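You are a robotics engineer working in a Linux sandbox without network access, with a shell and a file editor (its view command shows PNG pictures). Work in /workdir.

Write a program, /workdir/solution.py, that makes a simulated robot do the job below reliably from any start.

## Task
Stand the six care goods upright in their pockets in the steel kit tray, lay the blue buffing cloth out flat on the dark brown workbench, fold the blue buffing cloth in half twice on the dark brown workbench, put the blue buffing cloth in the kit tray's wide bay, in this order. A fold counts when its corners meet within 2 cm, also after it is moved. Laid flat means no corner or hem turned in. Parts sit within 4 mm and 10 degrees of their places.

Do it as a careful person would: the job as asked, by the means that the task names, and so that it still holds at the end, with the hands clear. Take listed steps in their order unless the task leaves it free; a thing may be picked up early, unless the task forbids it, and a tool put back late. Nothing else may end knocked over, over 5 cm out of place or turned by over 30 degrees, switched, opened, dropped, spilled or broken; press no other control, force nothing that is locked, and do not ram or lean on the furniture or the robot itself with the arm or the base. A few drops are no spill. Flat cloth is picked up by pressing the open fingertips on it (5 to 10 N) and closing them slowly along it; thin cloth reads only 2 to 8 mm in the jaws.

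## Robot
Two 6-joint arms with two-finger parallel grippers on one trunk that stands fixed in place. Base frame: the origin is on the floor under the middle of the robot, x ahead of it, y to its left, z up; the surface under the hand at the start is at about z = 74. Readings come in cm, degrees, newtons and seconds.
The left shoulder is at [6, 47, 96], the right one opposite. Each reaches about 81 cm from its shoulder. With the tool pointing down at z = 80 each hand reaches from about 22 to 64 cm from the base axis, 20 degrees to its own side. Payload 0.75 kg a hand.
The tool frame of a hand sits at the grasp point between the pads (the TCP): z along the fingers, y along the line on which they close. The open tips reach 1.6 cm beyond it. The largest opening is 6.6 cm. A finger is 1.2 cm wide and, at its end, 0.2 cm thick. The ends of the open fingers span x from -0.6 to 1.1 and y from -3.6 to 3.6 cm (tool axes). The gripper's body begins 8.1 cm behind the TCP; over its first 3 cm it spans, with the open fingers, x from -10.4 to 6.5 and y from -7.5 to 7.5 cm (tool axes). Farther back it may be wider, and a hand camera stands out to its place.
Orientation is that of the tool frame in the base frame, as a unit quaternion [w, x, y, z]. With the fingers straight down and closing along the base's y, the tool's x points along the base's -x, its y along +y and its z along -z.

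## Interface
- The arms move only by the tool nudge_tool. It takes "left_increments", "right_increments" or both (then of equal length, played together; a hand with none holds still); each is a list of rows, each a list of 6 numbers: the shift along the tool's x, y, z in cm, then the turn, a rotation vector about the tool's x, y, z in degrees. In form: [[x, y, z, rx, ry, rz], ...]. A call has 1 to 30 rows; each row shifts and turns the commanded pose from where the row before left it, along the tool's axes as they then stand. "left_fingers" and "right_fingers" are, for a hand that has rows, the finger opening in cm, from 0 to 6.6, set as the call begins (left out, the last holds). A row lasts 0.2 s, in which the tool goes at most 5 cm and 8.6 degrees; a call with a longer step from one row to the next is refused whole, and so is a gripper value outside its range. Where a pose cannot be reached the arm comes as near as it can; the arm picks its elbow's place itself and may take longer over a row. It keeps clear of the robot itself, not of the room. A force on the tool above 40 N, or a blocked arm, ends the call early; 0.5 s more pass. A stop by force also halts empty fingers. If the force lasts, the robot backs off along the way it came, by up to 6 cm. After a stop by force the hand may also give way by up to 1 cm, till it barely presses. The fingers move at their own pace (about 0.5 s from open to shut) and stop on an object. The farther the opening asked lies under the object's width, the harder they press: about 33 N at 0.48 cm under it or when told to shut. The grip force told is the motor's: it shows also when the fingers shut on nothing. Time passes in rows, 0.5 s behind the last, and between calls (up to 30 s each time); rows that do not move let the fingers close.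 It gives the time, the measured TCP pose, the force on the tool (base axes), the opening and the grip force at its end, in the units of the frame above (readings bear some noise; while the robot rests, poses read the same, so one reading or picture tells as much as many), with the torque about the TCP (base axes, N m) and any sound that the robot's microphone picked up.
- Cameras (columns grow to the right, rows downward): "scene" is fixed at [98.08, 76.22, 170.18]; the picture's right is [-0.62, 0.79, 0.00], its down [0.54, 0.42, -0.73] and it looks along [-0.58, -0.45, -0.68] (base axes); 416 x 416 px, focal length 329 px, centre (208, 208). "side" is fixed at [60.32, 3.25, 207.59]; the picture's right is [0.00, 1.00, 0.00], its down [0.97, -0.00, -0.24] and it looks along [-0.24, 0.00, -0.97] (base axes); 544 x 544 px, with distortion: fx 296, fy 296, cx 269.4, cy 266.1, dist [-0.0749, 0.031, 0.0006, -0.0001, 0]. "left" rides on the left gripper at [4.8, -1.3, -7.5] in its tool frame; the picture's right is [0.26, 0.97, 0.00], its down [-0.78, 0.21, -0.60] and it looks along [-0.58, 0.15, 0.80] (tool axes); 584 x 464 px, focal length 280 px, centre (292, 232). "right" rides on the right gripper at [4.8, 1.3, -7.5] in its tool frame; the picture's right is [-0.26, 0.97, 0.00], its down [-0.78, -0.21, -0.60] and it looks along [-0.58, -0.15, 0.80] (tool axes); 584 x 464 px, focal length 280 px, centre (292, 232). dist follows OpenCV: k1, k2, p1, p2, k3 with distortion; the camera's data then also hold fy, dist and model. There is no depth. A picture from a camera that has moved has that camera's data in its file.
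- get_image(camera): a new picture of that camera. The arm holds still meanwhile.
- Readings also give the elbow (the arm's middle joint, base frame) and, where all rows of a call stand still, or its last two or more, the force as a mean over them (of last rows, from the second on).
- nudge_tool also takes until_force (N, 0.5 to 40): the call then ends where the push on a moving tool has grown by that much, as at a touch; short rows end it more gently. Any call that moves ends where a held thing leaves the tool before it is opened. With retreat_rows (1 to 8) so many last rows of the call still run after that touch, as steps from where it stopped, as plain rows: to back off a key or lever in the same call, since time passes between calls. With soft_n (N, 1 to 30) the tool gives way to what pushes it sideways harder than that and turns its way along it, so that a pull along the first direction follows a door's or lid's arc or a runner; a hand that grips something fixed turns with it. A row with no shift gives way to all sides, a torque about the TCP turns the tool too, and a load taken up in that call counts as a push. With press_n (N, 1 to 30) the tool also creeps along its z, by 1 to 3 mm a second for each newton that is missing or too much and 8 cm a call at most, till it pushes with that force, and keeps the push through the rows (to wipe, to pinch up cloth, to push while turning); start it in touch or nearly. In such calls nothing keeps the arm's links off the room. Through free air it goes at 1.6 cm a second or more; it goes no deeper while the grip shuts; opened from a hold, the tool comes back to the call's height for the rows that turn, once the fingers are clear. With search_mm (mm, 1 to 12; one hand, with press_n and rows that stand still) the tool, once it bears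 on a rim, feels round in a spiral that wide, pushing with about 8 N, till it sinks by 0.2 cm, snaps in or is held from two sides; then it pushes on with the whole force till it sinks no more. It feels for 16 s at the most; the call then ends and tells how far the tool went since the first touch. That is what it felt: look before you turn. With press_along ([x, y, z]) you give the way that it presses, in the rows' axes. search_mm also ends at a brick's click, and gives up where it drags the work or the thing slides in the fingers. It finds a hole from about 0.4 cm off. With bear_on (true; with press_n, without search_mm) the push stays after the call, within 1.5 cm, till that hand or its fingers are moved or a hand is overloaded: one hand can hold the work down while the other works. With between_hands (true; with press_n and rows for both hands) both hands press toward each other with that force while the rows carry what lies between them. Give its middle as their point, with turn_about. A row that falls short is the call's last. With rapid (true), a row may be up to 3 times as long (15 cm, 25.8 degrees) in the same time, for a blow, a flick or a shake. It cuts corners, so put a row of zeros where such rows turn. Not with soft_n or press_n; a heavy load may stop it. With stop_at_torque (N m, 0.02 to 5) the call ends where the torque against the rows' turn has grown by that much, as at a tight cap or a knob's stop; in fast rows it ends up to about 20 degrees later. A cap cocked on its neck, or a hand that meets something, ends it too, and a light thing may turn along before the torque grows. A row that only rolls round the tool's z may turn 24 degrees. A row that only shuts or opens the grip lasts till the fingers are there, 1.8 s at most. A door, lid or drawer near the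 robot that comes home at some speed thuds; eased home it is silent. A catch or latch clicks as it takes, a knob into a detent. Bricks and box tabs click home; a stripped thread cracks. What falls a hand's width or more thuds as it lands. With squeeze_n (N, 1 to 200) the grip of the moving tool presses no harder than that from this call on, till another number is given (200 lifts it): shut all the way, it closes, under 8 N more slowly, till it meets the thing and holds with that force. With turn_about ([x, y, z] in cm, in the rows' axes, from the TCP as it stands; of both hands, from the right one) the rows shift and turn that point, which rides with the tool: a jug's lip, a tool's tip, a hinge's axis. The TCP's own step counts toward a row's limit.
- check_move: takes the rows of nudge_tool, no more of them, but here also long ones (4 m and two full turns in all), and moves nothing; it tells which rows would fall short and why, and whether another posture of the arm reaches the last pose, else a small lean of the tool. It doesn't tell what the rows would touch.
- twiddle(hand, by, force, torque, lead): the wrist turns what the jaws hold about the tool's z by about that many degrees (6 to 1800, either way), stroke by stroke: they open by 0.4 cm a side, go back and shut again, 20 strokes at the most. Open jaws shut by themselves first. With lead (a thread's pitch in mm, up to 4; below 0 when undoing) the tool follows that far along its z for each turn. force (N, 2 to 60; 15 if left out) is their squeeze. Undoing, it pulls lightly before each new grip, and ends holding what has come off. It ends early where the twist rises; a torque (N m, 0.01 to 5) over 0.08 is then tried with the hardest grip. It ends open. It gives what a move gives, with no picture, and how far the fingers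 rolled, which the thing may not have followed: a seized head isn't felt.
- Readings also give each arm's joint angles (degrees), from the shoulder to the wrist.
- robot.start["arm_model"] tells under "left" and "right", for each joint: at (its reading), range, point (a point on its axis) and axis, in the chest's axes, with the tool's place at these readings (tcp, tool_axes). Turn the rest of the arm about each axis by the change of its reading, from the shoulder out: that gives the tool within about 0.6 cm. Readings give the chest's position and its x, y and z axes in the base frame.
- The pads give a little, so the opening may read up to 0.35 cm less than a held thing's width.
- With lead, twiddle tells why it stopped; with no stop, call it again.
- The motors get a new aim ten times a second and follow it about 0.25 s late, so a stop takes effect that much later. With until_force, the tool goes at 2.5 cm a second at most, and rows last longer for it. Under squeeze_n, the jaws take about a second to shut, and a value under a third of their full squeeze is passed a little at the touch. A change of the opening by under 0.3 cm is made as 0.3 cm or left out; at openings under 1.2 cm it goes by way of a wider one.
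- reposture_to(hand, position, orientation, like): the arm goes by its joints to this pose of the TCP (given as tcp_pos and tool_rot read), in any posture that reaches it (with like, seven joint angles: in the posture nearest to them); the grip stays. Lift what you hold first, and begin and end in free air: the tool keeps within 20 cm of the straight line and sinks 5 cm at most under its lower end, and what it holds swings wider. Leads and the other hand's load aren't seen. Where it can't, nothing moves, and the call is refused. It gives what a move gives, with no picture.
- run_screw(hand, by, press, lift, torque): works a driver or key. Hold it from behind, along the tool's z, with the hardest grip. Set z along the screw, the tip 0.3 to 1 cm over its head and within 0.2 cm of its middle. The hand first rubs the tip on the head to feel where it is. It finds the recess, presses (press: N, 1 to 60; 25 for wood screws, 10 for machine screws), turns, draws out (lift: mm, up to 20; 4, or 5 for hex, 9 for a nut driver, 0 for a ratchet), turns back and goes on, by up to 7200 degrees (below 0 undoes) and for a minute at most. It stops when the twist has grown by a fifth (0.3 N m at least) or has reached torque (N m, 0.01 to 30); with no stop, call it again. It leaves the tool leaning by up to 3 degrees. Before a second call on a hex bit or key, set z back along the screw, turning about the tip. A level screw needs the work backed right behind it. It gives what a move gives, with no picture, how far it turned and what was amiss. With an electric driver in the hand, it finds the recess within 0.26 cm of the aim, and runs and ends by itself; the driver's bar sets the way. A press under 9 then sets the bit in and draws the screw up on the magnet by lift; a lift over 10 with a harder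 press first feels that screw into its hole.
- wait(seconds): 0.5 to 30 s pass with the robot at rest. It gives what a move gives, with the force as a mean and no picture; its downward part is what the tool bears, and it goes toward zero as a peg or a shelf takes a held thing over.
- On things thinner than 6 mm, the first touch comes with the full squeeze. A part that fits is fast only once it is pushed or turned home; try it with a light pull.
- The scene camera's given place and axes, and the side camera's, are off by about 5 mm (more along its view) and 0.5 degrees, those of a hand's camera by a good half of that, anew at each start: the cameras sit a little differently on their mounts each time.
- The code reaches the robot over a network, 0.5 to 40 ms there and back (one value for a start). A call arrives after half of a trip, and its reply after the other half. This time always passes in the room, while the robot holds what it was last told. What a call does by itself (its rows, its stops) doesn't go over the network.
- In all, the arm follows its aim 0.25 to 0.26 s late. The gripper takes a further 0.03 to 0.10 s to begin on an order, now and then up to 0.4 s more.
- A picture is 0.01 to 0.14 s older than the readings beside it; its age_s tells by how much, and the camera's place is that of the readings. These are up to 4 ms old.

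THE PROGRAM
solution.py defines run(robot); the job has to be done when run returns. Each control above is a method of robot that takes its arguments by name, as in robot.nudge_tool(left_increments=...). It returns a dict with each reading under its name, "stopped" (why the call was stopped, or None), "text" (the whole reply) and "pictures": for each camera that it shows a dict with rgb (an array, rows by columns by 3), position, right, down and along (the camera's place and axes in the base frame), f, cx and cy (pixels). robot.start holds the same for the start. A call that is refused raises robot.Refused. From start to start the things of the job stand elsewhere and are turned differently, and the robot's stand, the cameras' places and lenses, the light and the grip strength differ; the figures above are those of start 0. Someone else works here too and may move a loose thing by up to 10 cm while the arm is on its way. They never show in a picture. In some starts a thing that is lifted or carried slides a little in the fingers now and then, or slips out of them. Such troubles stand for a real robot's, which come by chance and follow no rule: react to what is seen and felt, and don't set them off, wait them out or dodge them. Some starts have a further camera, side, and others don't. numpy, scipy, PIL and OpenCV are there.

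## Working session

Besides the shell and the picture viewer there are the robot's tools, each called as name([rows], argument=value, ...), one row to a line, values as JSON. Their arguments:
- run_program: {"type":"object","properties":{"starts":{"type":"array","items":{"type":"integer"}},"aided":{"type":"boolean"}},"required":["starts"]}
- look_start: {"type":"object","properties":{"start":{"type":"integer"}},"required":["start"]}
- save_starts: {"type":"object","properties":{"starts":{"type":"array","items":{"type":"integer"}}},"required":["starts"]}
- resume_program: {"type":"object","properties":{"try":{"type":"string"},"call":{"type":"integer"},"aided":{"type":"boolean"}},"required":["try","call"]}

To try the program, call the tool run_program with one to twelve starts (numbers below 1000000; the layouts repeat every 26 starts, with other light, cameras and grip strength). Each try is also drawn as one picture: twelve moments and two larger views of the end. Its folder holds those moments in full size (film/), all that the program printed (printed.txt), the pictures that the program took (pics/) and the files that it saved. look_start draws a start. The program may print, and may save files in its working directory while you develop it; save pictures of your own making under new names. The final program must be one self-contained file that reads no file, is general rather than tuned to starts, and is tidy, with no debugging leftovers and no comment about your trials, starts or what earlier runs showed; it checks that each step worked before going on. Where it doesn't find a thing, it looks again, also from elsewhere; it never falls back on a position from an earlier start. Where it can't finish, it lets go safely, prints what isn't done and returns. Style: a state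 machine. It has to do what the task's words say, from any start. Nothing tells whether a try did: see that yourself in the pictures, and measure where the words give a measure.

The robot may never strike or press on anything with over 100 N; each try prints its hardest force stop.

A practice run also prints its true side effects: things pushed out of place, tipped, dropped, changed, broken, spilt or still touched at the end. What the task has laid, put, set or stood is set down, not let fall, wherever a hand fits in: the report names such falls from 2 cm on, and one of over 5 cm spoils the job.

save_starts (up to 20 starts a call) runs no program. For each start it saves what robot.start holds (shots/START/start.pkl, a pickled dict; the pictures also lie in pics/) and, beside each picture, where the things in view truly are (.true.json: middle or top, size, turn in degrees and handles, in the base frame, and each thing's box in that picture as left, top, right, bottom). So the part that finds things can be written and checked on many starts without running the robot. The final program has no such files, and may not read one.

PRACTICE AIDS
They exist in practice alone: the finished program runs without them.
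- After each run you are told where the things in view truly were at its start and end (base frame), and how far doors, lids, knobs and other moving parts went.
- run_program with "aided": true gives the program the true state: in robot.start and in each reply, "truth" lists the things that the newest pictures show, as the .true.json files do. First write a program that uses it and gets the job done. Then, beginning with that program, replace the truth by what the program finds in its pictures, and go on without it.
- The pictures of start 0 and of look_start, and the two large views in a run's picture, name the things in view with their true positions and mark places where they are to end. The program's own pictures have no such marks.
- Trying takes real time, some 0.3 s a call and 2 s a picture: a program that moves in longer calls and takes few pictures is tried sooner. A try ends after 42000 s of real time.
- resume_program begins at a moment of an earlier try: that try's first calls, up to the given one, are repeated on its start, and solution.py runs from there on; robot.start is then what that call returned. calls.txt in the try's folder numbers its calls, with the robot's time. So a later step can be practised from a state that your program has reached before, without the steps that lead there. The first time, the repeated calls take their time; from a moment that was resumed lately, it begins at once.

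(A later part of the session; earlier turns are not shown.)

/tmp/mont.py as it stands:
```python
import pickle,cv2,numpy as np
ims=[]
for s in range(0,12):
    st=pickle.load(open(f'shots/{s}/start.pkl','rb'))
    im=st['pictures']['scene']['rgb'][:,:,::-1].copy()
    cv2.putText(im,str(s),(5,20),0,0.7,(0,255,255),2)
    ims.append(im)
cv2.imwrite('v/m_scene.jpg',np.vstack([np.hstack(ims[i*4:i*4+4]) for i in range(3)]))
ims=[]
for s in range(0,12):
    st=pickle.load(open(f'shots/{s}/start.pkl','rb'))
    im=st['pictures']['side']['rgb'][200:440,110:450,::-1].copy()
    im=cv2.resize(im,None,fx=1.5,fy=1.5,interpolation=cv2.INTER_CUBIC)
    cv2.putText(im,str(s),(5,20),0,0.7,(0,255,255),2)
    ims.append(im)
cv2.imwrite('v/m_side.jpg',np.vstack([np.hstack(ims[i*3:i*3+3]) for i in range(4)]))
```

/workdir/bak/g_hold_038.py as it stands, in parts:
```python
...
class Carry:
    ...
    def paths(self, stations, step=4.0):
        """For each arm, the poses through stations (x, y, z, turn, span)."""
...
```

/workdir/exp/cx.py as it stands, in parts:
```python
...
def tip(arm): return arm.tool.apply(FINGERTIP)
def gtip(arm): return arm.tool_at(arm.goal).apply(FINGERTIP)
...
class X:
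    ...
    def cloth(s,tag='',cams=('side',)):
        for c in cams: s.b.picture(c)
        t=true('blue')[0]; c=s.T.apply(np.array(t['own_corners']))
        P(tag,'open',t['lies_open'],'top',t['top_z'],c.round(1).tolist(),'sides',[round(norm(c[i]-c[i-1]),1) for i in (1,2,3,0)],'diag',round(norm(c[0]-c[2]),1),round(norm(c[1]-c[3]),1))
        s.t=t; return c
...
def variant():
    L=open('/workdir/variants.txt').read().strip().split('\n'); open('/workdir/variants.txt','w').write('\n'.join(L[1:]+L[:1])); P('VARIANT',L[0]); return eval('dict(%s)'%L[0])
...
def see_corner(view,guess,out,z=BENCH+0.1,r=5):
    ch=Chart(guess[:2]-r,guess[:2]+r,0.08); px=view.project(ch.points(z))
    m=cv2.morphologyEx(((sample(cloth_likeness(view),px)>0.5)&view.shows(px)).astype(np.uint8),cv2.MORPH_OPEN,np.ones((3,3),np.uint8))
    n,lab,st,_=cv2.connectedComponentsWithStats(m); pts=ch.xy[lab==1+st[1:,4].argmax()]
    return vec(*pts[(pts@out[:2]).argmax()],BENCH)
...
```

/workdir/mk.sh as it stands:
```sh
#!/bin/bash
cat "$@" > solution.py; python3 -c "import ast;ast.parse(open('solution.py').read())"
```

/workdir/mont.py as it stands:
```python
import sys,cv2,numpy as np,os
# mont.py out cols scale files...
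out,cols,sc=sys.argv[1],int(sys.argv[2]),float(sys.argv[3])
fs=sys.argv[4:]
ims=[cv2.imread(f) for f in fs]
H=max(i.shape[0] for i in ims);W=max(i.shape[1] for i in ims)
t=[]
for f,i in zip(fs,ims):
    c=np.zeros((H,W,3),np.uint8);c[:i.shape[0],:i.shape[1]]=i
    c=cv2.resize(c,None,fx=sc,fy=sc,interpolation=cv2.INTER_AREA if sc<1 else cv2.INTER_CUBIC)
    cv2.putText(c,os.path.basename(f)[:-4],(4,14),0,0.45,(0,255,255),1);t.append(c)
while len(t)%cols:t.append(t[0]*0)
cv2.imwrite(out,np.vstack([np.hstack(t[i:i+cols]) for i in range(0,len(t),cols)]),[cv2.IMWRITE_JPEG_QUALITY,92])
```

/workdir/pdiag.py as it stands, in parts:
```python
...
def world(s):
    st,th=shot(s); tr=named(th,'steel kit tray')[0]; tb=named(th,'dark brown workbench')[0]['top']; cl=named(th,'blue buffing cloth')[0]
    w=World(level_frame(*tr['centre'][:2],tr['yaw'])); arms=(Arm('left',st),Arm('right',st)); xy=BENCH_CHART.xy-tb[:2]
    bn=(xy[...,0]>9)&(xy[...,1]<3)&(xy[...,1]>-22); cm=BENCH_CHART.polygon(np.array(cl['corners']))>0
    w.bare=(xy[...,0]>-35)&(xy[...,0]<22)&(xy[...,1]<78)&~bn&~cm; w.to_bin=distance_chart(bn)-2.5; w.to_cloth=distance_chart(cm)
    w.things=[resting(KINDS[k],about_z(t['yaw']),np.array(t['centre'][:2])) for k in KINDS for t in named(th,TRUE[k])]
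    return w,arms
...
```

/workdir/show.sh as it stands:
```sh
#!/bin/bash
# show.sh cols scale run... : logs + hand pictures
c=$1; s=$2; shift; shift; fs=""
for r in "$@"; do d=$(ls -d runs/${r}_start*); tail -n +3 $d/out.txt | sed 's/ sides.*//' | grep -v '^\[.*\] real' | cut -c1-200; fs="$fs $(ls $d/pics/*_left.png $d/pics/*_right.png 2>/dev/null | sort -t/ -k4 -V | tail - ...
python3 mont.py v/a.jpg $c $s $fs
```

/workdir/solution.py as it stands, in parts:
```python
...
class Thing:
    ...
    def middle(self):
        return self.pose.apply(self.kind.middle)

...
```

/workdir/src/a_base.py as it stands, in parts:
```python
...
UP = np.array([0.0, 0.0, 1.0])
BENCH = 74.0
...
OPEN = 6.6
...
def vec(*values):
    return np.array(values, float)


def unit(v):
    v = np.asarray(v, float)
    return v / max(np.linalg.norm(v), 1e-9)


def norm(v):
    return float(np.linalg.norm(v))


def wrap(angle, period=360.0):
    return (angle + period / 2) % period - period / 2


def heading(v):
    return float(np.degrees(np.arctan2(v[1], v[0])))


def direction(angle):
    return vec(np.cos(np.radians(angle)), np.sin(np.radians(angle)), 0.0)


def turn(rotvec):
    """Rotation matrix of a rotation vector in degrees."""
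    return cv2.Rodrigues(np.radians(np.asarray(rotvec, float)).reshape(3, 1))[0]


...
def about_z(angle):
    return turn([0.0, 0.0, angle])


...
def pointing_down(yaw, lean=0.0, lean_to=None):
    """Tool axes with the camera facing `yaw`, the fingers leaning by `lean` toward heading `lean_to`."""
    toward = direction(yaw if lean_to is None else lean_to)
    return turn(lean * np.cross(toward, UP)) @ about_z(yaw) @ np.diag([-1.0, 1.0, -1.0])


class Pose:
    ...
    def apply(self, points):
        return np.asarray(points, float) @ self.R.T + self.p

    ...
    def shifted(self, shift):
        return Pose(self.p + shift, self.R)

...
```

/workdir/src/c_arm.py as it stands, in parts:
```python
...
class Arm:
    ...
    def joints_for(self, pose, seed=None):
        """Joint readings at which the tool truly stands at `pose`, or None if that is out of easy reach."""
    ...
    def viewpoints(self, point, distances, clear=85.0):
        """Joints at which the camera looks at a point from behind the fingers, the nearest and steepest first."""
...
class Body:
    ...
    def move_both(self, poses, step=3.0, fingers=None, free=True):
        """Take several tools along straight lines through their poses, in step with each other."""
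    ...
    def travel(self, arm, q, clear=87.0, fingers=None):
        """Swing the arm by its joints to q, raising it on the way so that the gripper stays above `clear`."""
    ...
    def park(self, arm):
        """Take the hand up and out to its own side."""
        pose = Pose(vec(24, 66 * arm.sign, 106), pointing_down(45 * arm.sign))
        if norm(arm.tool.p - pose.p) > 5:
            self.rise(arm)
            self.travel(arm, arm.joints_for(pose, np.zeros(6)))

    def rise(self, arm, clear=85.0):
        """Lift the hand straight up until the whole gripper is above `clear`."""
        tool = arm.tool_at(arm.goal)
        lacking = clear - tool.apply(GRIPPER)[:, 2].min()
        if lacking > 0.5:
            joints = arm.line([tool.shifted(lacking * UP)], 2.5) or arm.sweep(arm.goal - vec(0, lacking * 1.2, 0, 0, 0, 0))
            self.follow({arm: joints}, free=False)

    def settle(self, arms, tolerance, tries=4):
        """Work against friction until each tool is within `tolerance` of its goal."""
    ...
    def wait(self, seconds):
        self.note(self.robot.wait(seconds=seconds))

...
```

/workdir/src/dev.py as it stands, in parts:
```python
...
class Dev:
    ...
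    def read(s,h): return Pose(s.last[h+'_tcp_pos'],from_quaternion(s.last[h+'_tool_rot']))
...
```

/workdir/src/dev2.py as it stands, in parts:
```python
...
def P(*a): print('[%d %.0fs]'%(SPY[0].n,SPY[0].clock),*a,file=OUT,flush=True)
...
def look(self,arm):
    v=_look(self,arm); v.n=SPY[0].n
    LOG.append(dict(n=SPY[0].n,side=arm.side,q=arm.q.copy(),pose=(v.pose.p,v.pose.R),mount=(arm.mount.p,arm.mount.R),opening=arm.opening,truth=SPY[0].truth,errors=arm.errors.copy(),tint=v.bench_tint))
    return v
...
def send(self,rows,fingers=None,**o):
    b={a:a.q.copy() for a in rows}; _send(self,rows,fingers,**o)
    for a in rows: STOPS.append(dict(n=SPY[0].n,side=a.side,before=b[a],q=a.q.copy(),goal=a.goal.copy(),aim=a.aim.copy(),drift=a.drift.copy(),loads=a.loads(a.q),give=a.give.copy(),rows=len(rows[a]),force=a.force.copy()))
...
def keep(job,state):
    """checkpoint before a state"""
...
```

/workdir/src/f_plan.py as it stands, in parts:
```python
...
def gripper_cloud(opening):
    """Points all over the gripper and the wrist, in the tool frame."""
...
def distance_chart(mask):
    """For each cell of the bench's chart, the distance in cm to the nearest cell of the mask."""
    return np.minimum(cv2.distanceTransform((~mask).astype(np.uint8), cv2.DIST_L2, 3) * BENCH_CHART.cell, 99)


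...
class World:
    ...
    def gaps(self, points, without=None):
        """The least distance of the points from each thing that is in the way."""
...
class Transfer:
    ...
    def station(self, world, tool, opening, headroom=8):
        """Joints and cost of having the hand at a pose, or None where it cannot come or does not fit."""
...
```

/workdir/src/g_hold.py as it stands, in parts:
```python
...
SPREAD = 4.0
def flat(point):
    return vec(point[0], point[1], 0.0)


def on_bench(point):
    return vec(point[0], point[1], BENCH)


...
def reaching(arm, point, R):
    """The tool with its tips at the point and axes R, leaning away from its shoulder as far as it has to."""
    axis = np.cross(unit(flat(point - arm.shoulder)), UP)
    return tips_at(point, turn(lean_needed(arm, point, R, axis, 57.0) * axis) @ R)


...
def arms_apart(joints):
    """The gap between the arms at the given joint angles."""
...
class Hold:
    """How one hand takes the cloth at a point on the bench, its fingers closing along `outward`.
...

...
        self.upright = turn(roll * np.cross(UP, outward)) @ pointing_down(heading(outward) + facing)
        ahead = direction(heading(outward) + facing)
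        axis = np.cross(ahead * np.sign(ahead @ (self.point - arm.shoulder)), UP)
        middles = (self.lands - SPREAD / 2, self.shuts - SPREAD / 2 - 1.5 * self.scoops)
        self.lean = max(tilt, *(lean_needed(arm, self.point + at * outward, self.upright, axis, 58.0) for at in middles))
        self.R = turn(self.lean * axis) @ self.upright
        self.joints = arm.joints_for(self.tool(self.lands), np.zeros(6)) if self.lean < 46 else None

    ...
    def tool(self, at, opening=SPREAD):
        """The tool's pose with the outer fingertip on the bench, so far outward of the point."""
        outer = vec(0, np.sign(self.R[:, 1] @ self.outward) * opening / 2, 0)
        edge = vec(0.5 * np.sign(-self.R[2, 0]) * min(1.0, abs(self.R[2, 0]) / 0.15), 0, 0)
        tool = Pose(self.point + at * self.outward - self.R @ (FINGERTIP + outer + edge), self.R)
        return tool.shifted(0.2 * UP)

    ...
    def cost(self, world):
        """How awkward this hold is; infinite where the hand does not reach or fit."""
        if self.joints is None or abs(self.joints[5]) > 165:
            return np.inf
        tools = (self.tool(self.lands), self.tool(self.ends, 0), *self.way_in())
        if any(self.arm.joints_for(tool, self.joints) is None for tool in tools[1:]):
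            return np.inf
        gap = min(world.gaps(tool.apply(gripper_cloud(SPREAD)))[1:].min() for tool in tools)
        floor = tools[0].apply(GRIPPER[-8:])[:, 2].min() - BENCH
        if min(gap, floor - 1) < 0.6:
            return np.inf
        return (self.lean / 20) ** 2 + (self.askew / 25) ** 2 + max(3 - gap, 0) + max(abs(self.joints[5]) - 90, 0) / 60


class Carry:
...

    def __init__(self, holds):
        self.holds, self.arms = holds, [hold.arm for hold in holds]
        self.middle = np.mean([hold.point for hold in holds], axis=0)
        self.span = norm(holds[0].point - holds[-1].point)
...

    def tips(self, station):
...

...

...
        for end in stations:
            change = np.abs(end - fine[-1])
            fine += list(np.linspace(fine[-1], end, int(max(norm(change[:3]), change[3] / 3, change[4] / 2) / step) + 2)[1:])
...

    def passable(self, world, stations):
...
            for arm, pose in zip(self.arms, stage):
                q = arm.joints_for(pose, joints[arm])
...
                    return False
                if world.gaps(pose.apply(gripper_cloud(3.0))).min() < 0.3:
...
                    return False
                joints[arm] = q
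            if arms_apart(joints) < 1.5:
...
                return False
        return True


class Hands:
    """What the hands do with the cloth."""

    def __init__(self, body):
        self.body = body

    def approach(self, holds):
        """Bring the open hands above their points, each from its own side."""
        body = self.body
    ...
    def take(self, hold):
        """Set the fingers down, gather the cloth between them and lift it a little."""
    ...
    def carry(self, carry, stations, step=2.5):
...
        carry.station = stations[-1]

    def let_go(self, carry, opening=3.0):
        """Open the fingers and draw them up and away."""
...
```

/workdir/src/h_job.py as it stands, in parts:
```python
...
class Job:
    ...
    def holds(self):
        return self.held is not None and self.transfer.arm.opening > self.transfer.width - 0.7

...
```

View /workdir/v/a.jpg

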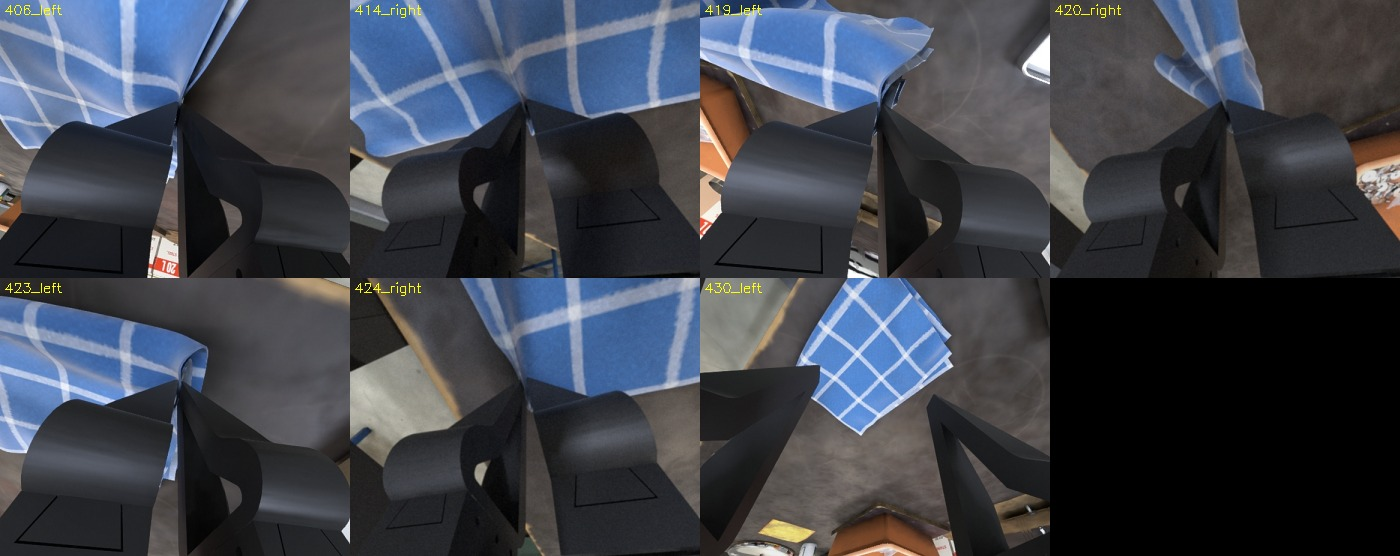

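```bash
cd /workdir
python3 - <<'EOF'
s=open('src/g_hold.py').read()
s=s.replace('''    def __init__(self, arm, point, outward, roll, facing, tilt=0.0):
        self.arm, self.point, self.outward, self.scoops = arm, on_bench(point), outward, roll > 0
        self.lands, self.shuts, self.ends, self.force = (1.0, -1.0, -2.5, 4) if roll else (SPREAD / 2, SPREAD / 2, 0.0, 8)
        self.upright = turn(roll * np.cross(UP, outward)) @ pointing_down(heading(outward) + facing)
        ahead = direction(heading(outward) + facing)
''','''    def __init__(self, arm, point, outward, askew, roll, facing, tilt=0.0):
        self.level = pointing_down(heading(outward) + facing)
        outward = about_z(askew) @ outward
        self.arm, self.point, self.outward, self.askew, self.scoops = arm, on_bench(point), outward, askew, roll > 0
        self.lands, self.shuts, self.ends = (1.0 + abs(askew) / 60, -1.0, -2.5) if roll else (SPREAD / 2, SPREAD / 2, 0.0)
        self.force = 4 if roll else 8
        self.upright = turn(roll * np.cross(UP, outward)) @ pointing_down(heading(outward) + facing)
        ahead = direction(heading(outward) + facing)
''')
s=s.replace("return (self.lean / 20) ** 2 +","return (self.lean / 20) ** 2 + (self.askew / 25) ** 2 +")
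a=s.index('class Carry:'); b=s.index('class Hands:')
s=s[:a]+'''class Carry:
    """One or two hands that carry the cloth together, to stations: their middle's x, y and z, their turn and their span."""

    def __init__(self, holds):
        self.holds, self.arms = holds, [hold.arm for hold in holds]
        self.middle = np.mean([hold.point for hold in holds], axis=0)
        self.span = norm(holds[0].point - holds[-1].point)
        self.tools = [hold.tool(hold.ends, 0).shifted(2 * UP) for hold in holds]
        self.joints = [hold.joints for hold in holds]
        self.station = None

    def tips(self, station):
        return [station[:3] + about_z(station[3]) @ unit(hold.point - self.middle) * station[4] / 2 for hold in self.holds]

    def poses(self, station):
        return [reaching(hold.arm, tip, about_z(station[3]) @ hold.level) for hold, tip in zip(self.holds, self.tips(station))]

    def stages(self, stations, step):
        """The tools' poses on the way through the stations."""
        fine = [stations[0] if self.station is None else self.station]
        for end in stations:
            change = np.abs(end - fine[-1])
            fine += list(np.linspace(fine[-1], end, int(max(norm(change[:3]), change[3] / 3, change[4] / 2) / step) + 2)[1:])
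        return [self.poses(station) for station in fine[1:]]

    def passable(self, world, stations):
        joints = {hold.arm: hold.joints if self.station is None else hold.arm.goal for hold in self.holds}
        for stage in self.stages(stations, 6.0):
            for arm, pose in zip(self.arms, stage):
                q = arm.joints_for(pose, joints[arm])
                if q is None or np.abs(q - joints[arm]).max() > 70 or q[4] < 11 or abs(q[5]) > 172:
                    P('   no joints', arm.side, pose.p, q)
                    return False
                if world.gaps(pose.apply(gripper_cloud(3.0))).min() < 0.3:
                    P('   no room', arm.side, pose.p, world.gaps(pose.apply(gripper_cloud(3.0)))[:6])
                    return False
                joints[arm] = q
            if arms_apart(joints) < 1.5:
                P('   not apart', pose.p)
                return False
        return True


'''+s[b:]
s=s.replace("self.body.move_both(carry.paths(stations), step, free=False)","self.body.move_both(dict(zip(carry.arms, zip(*carry.stages(stations, 4.0)))), step, free=False)")
s=s.replace("        self.tools = [hold.tool(hold.ends, 0).shifted(2 * UP) for hold in holds]\n        self.joints = [hold.joints for hold in holds]\n","")
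open('src/g_hold.py','w').write(s)
EOF
cat > exp/d2.py <<'EOF'
np.set_printoptions(legacy='1.25')
BASE='/workdir/runs/014_start1/ck_277.pkl'; CALL=317
def options(w,arm,p,u,side,rolls=(10,20)):
    hs=[Hold(arm,p,u,a*side,r,f) for r in rolls for f in (90,-90) for a in (0,20,35,50,-20)]
    return sorted([(c,i,h) for i,h in enumerate(hs) for c in [h.cost(w)] if c<1e9])[:6]
def result(x,tag):
    c=x.cloth(tag); P('RESULT',tag,np.sort([norm(c[i]-c[j]) for i in range(4) for j in range(i)]).round(1)); return c
def overview(x,arm,p,d=(26,30)):
    for q in itertools.islice(arm.viewpoints(on_bench(p),d),0,1):
        x.b.travel(arm,q,fingers=OPEN); x.b.look(arm)
def cfold(x,H,w,ends,length,lower,E,psi,inset=2.0,low=1.2,back=0.8,tag='',brush=2.0,bulge=0.5):
    """ends: [(A,B,outward)] candidates; lower: fn(c)->lower corners"""
    L,R,b=x.L,x.R,x.b; cands=[]; n=direction(psi)
    for A,B,u in ends:
        t=unit(flat(B-A)); side=np.sign(np.cross(u,-t)[2])
        for (p,s),(q,s2) in itertools.permutations(((A+inset*t,side),(B-inset*t,-side))):
            for (a,_,h),(g,_,j) in itertools.product(options(w,L,p,u,s),options(w,R,q,u,s2)):
                ap=arms_apart({L:h.joints,R:j.joints})
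                if ap>1.5: cands.append((a+g+max(4-ap,0),len(cands),h,j))
    for cost,_,h,j in sorted(cands)[:30]:
        C=Carry([h,j]); ang=wrap(psi+90-heading(h.point-j.point)); s=C.span; half=length/2
        at=lambda d,z,E=E:vec(*(E+d*n)[:2],BENCH+z,ang,s)
        st=[vec(*C.middle[:2],BENCH+9,0,s),vec(*C.middle[:2],BENCH+length*0.7,0,s),at(-2,length+2.5),at(1.5+brush,length-1.5),at(half+2+brush,half-1)]
        ok=C.passable(w,st+[at(0,low)]); P('cand',round(cost,1),[(k.point.round().tolist(),k.askew,k.lean,k.joints.round().tolist()) for k in (h,j)],'turn',round(ang),ok)
        if ok: break
    H.approach(C.holds)
    for k in C.holds: H.take(k); b.look(k.arm)
    H.carry(C,st[:3]); b.wait(1.0); x.cloth('hang',('side','scene')); P('lag',C.station[4]-norm(tip(L)-tip(R)))
    H.carry(C,st[3:],2.0); c=x.cloth('half way'); lo=lower(c); vs={a:b.look(a) for a in (L,R)}
    tt=direction(psi+90); lo=sorted(lo,key=lambda p:-p@tt); seen=[]
    for a,p,sg in zip((L,R),lo,(1,-1)):
        try: seen.append(see_corner(vs[a],p,unit(sg*tt-n),r=4)); P('  seen',a.side,seen[-1]-p)
        except Exception as e: seen.append(p); P('  not seen',a.side)
    E2=(seen[0]+seen[1])/2; ang2=ang+wrap(heading(seen[0]-seen[1])-psi-90); n2=direction(psi+ang2-ang); far=(C.station[:3]-E2)@n2; top=C.station[2]-BENCH
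    way=[]
    for f in np.linspace(0,1,7)[1:]:
        d=(1-f)*(1-bulge)+bulge*(1-np.sin(f*np.pi/2)); z=(1-f)*(1-bulge)+bulge*np.cos(f*np.pi/2)
        way.append(vec(*(E2+(back+d*(far-back))*n2)[:2],BENCH+low+z*(top-low),ang2+(ang-ang2)*(1-f),s))
    H.carry(C,way,1.6); b.settle(C.arms,0.3,2); P('  tips',*[(tip(a)-gtip(a)).round(1).tolist() for a in C.arms]); result(x,'down'); b.look(L); b.look(R)
    H.let_go(C,2.0); c=result(x,tag); b.park(R); overview(x,L,E2+n2*half/2,(30,34)); return c
def experiment(job):
    x=X(job); L,R=x.L,x.R; b=x.b; w=job.world; w.to_cloth=distance_chart(w.bare&False); H=Hands(b); k=variant()
    for a in (L,R): b.rise(a,82)
    b.send({a:[[0.0]*6] for a in (L,R)},4.0,squeeze_n=200)
    if k.pop('first',1):
        c=x.cloth('flat')+vec(0,0.3,0); m=c.mean(0); pairs=((0,1),(2,3))
        ends=[(c[i],c[j],unit(flat((c[i]+c[j])/2-m))) for i,j in pairs]
        cfold(x,H,w,ends,38.5,lambda c:c[np.argsort(c[:,2])[:2]],vec(*k.pop('E1',(29,-8)),0),0,tag='one',**k); keep(job,'half')
    k.pop('E1',0)
    c=x.cloth('half')+vec(0,0.3,0); A,B=(c[0]+c[3])/2,(c[1]+c[2])/2; t=unit(flat(B-A)); n=np.cross(t,UP); n*=np.sign(n@(x.T.apply(x.t['centre'])-A))
    ends=[(A,A+19.0*n,-t),(B,B+19.0*n,t)]
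    def lower(c):
        p=c[np.argsort(c[:,2])[:2]].mean(0); held=c[np.argsort(c[:,2])[2:]].mean(0)
        return [p,p+19.0*vec(0,np.sign((gtip(L)+gtip(R))[1]/2-held[1]),0)]
    cfold(x,H,w,ends,29.2,lower,vec(29,-4,0),0,tag='two',**k); keep(job,'quarter')
EOF
echo "low=1.2" > variants.txt; ./mk.sh src/[a-h]_*.py src/dev2.py exp/cx.py exp/d2.py
```

```text
(no output)
```

resume_program(try="018_start1", call=317, aided=true)

```text
start 1: the program ran to its end; ended at 419 s after 5 calls; force stops 0; side effects: none; picture: runs/044_start1/film.png
truly, at the start (base frame, cm): steel kit tray middle [37.1, 32.0, 75.4], turned -91.0 degrees; polish bottle middle [59.5, 35.2, 78.4], turned -171.0 degrees; wax jar middle [62.9, 8.6, 76.0], turned -174.0 degrees; buffing bar middle [72.6, 32.4, 77.1], turned -46.0 degrees; buffing bar middle [60.2, 19.6, 77.1], turned 83.0 degrees; scouring block middle [75.7, 38.5, 76.3], turned 22.0 degrees; hand brush middle [60.2, 27.6, 76.5], turned -128.0 degrees; blue buffing cloth middle [47.2, -7.3, 76.7], its own corners [[48.4, -13.6, 74.2], [57.3, -13.3, 74.1], [50.3, -12.5, 79.3], [38.9, 1.7, 74.1]], 17% lying open; dark brown workbench top [60.0, -30.5, 74.0], turned -90.0 degrees; kit tray's wide bay top [37.0, 28.5, 74.4], turned -91.0 degrees
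truly, at the end (base frame, cm): steel kit tray middle [37.2, 31.9, 75.4], turned -92.0 degrees; polish bottle middle [28.0, 41.8, 78.8], turned -169.0 degrees; wax jar middle [33.4, 41.6, 76.4], turned -125.0 degrees; buffing bar middle [38.8, 43.3, 77.5], turned -92.0 degrees; buffing bar middle [38.7, 39.5, 77.5], turned 89.0 degrees; scouring block middle [42.9, 41.4, 76.7], turned 88.0 degrees; hand brush middle [47.3, 41.2, 76.9], turned -92.0 degrees; blue buffing cloth middle [41.9, -3.6, 74.1], its own corners [[57.4, -22.3, 74.1], [28.2, -24.2, 74.1], [26.1, 14.5, 74.1], [54.7, 16.8, 74.1]], 98% lying open; dark brown workbench top [60.0, -30.5, 74.0], turned -90.0 degrees; kit tray's wide bay top [37.1, 28.4, 74.4], turned -92.0 degrees; washer middle [70.8, -34.7, 76.0], turned -90.0 degrees
EXC
```

```bash
cd /workdir; N=14 ./show.sh 4 0.6 044 | cut -c1-230 | tail -60
```

```text
[320 418s] VARIANT low=1.2
[322 419s] flat open 0.98 top 75.0 [[57.0, -22.6, 74.1], [27.8, -24.5, 74.1], [25.7, 14.2, 74.1], [54.3, 16.5, 74.1]]
[322 419s] Traceback (most recent call last):
  File "solution.py", line 2251, in run
    try: main(robot)
         ~~~~^^^^^^^
  File "solution.py", line 2361, in main
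    job,state=revive(); experiment(job)
                        ~~~~~~~~~~^^^^^
  File "solution.py", line 2481, in experiment
    cfold(x,H,w,ends,38.5,lambda c:c[np.argsort(c[:,2])[:2]],vec(*k.pop('E1',(29,-8)),0),0,tag='one',**k); keep(job,'half')
    ~~~~~^^^^^^^^^^^^^^^^^^^^^^^^^^^^^^^^^^^^^^^^^^^^^^^^^^^^^^^^^^^^^^^^^^^^^^^^^^^^^^^^^^^^^^^^^^^^^^^^
  File "solution.py", line 2459, in cfold
    H.approach(C.holds)
               ^
UnboundLocalError: cannot access local variable 'C' where it is not associated with a value
Traceback (most recent call last):
  File "/workdir/mont.py", line 6, in <module>
    H=max(i.shape[0] for i in ims);W=max(i.shape[1] for i in ims)
ValueError: max() iterable argument is empty
```

View /workdir/v/a.jpg

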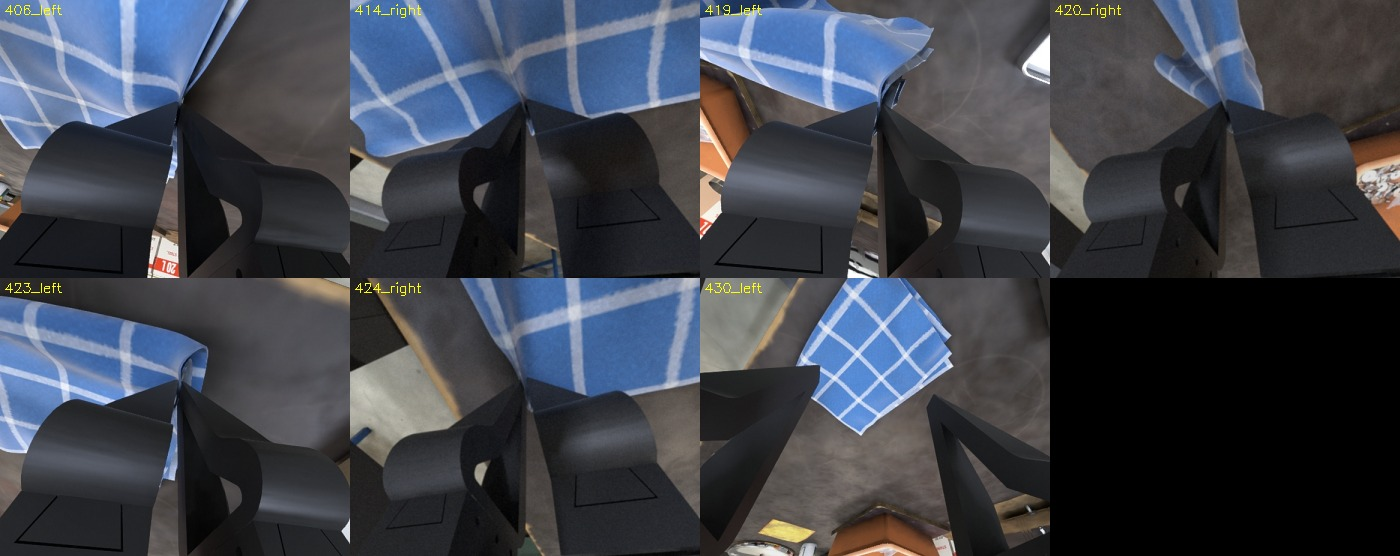

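```bash
cd /workdir && ls && ls src exp && wc -l src/*.py && cat mk.sh && cat src/a_base.py
```

```text
an.py
bak
ck
exp
fit1.pkl
fit1.py
fit2.pkl
fit2.py
fit3.py
fit4.py
lay.py
mk.sh
mkstate.py
mont.py
pdiag.py
pics
plan_test.py
runs
shots
show.sh
sidecrop.py
sm.sh
solution.py
src
start0
t.py
t1.py
v
variants.txt
z.py
exp:
c1.py
c2.py
c3.py
c4.py
c5.py
c6.py
c7.py
c8.py
c9.py
cx.py
d1.py
d2.py
e2.py
e3.py
e4.py
e5.py
e6.py
g1.py
k1.py

src:
a_base.py
b_cam.py
c_arm.py
d_tray.py
dev.py
dev2.py
e_goods.py
f_plan.py
g_hold.py
h_job.py
   181 src/a_base.py
   192 src/b_cam.py
   367 src/c_arm.py
   289 src/d_tray.py
    36 src/dev.py
    86 src/dev2.py
   224 src/e_goods.py
   315 src/f_plan.py
   219 src/g_hold.py
   382 src/h_job.py
  2291 total
#!/bin/bash
cat "$@" > solution.py; python3 -c "import ast;ast.parse(open('solution.py').read())"
import collections
import copy
import functools
import itertools

import cv2
import numpy as np
from scipy import ndimage, optimize, spatial
from scipy.spatial.transform import Rotation

UP = np.array([0.0, 0.0, 1.0])
BENCH = 74.0
TIP = 1.6
OPEN = 6.6


# ---------------------------------------------------------------- geometry

def vec(*values):
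    return np.array(values, float)


def unit(v):
    v = np.asarray(v, float)
    return v / max(np.linalg.norm(v), 1e-9)


def norm(v):
    return float(np.linalg.norm(v))


def wrap(angle, period=360.0):
    return (angle + period / 2) % period - period / 2


def heading(v):
    return float(np.degrees(np.arctan2(v[1], v[0])))


def direction(angle):
    return vec(np.cos(np.radians(angle)), np.sin(np.radians(angle)), 0.0)


def turn(rotvec):
    """Rotation matrix of a rotation vector in degrees."""
    return cv2.Rodrigues(np.radians(np.asarray(rotvec, float)).reshape(3, 1))[0]


def turn_of(matrix):
    """Rotation vector in degrees of a rotation matrix."""
    return Rotation.from_matrix(matrix).as_rotvec(degrees=True)


def about_z(angle):
    return turn([0.0, 0.0, angle])


def from_quaternion(q):
    return Rotation.from_quat([q[1], q[2], q[3], q[0]]).as_matrix()


def to_quaternion(matrix):
    x, y, z, w = Rotation.from_matrix(matrix).as_quat()
    return [float(w), float(x), float(y), float(z)]


def pointing_down(yaw, lean=0.0, lean_to=None):
    """Tool axes with the camera facing `yaw`, the fingers leaning by `lean` toward heading `lean_to`."""
    toward = direction(yaw if lean_to is None else lean_to)
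    return turn(lean * np.cross(toward, UP)) @ about_z(yaw) @ np.diag([-1.0, 1.0, -1.0])


class Pose:
    """A rigid frame: position p and axes R (columns)."""

    def __init__(self, p, R):
        self.p = np.array(p, float)
        self.R = np.array(R, float)

    def __matmul__(self, other):
        return Pose(self.p + self.R @ other.p, self.R @ other.R)

    def inverse(self):
        return Pose(-self.R.T @ self.p, self.R.T)

    def apply(self, points):
        return np.asarray(points, float) @ self.R.T + self.p

    def local(self, points):
        return (np.asarray(points, float) - self.p) @ self.R

    def shifted(self, shift):
        return Pose(self.p + shift, self.R)

    def moved(self, twist):
        """Shifted by twist[:3] and turned about its origin by twist[3:], in the base's axes."""
        return Pose(self.p + twist[:3], turn(twist[3:]) @ self.R)

    def twist_to(self, other):
        return np.concatenate([other.p - self.p, turn_of(other.R @ self.R.T)])

    def toward(self, other, share):
        return self.moved(share * self.twist_to(other))


class Kinematics:
    """One arm's six joints, from the model that the robot gives."""

    def __init__(self, model, chest):
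        used = [i for i, axis in enumerate(model["axis"]) if norm(axis) > 0.5]
        self.used = used
        self.at = np.array(model["at"])[used]
        self.limits = np.array(model["range"])[used]
        self.points = chest.apply(np.array(model["point"])[used])
        self.axes = np.array([unit(chest.R @ model["axis"][i]) for i in used])
        tool_axes = Rotation.from_matrix(np.array(model["tool_axes"]).T).as_matrix()
        self.tool = chest @ Pose(model["tcp"], tool_axes)
        self.shoulder = self.points[1]
        wrist = self.points[4] + self.axes[4] * ((self.points[5] - self.points[4]) @ self.axes[4])
        self.wrist = self.tool.local(wrist)
        self.upper, self.fore = self.points[2] - self.shoulder, wrist - self.points[2]

    def chain(self, q):
        """The tool's pose and each joint's point and axis at joint angles q."""
        R, p = np.eye(3), np.zeros(3)
        points, axes = np.empty((6, 3)), np.empty((6, 3))
        for i in range(6):
            points[i], axes[i] = R @ self.points[i] + p, R @ self.axes[i]
            step = turn(axes[i] * (q[i] - self.at[i]))
            R, p = step @ R, step @ (p - points[i]) + points[i]
        return Pose(p, R) @ self.tool, points, axes

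    def forward(self, q):
        return self.chain(q)[0]

    def jacobian(self, q):
        """The tool's pose, and its shift (cm) and turn (degrees) for a degree of each joint."""
        tool, points, axes = self.chain(q)
        return tool, np.vstack([np.radians(np.cross(axes, tool.p - points)).T, axes.T])

    def inverse(self, pose, seed):
        """Joint angles near `seed` that reach `pose`, or None."""
        q = np.array(seed, float)
        for _ in range(40):
            tool, jacobian = self.jacobian(q)
            miss = tool.twist_to(pose)
            if np.abs(miss).max() < 0.002:
                return q
            step = np.linalg.solve(jacobian.T @ jacobian + 1e-5 * np.eye(6), jacobian.T @ miss)
            q += step * min(1.0, 25.0 / np.abs(step).max())
        return None

    def posture(self, wrists):
        """The first three joints' angles, with the elbow up, for places of the wrist."""
        reach = wrists - self.shoulder
        upper, fore, length = norm(self.upper), norm(self.fore), np.linalg.norm(reach, axis=-1)
        climb = lambda v: np.degrees(np.arctan2(v[2], v[:2] @ unit(self.fore[:2])))
        angle = lambda cosine: np.degrees(np.arccos(np.clip(cosine, -1, 1)))
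        swing = wrap(np.degrees(np.arctan2(reach[..., 1], reach[..., 0])) - heading(self.fore))
        rise = 90 - angle(reach[..., 2] / length)
        at_shoulder = angle((upper ** 2 + length ** 2 - fore ** 2) / (2 * upper * length))
        bend = angle((length ** 2 - upper ** 2 - fore ** 2) / (2 * upper * fore))
        return self.at[:3] + np.stack([swing * np.sign(self.axes[0][2]), climb(self.upper) - rise - at_shoulder,
                                       bend - climb(self.upper) + climb(self.fore)], -1)

    def solve(self, pose, seed):
        """Joint angles for `pose` with the elbow up and the wrist bent down, the roll nearest to the seed's."""
        reach = pose.apply(self.wrist) - self.shoulder
        if not 12 < norm(reach) < norm(self.upper) + norm(self.fore) - 0.05:
            return None
        q = np.append(self.posture(pose.apply(self.wrist)), self.at[3:])
        q[3] = 0.0
        _, _, axes = self.chain(q)
        forward = axes[3] * np.sign(axes[3] @ reach)
        under = np.cross(axes[2], forward)
        fingers = pose.R[:, 2]
        q[3] = np.degrees(np.arctan2(fingers @ np.cross(axes[3], under), fingers @ under))
        q[4] = np.degrees(np.arccos(np.clip(fingers @ forward, -1, 1)))
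        tool, _, axes = self.chain(q)
        q[5] = seed[5] + wrap(q[5] + turn_of(pose.R @ tool.R.T) @ axes[5] - seed[5])
        return self.inverse(pose, q)
```

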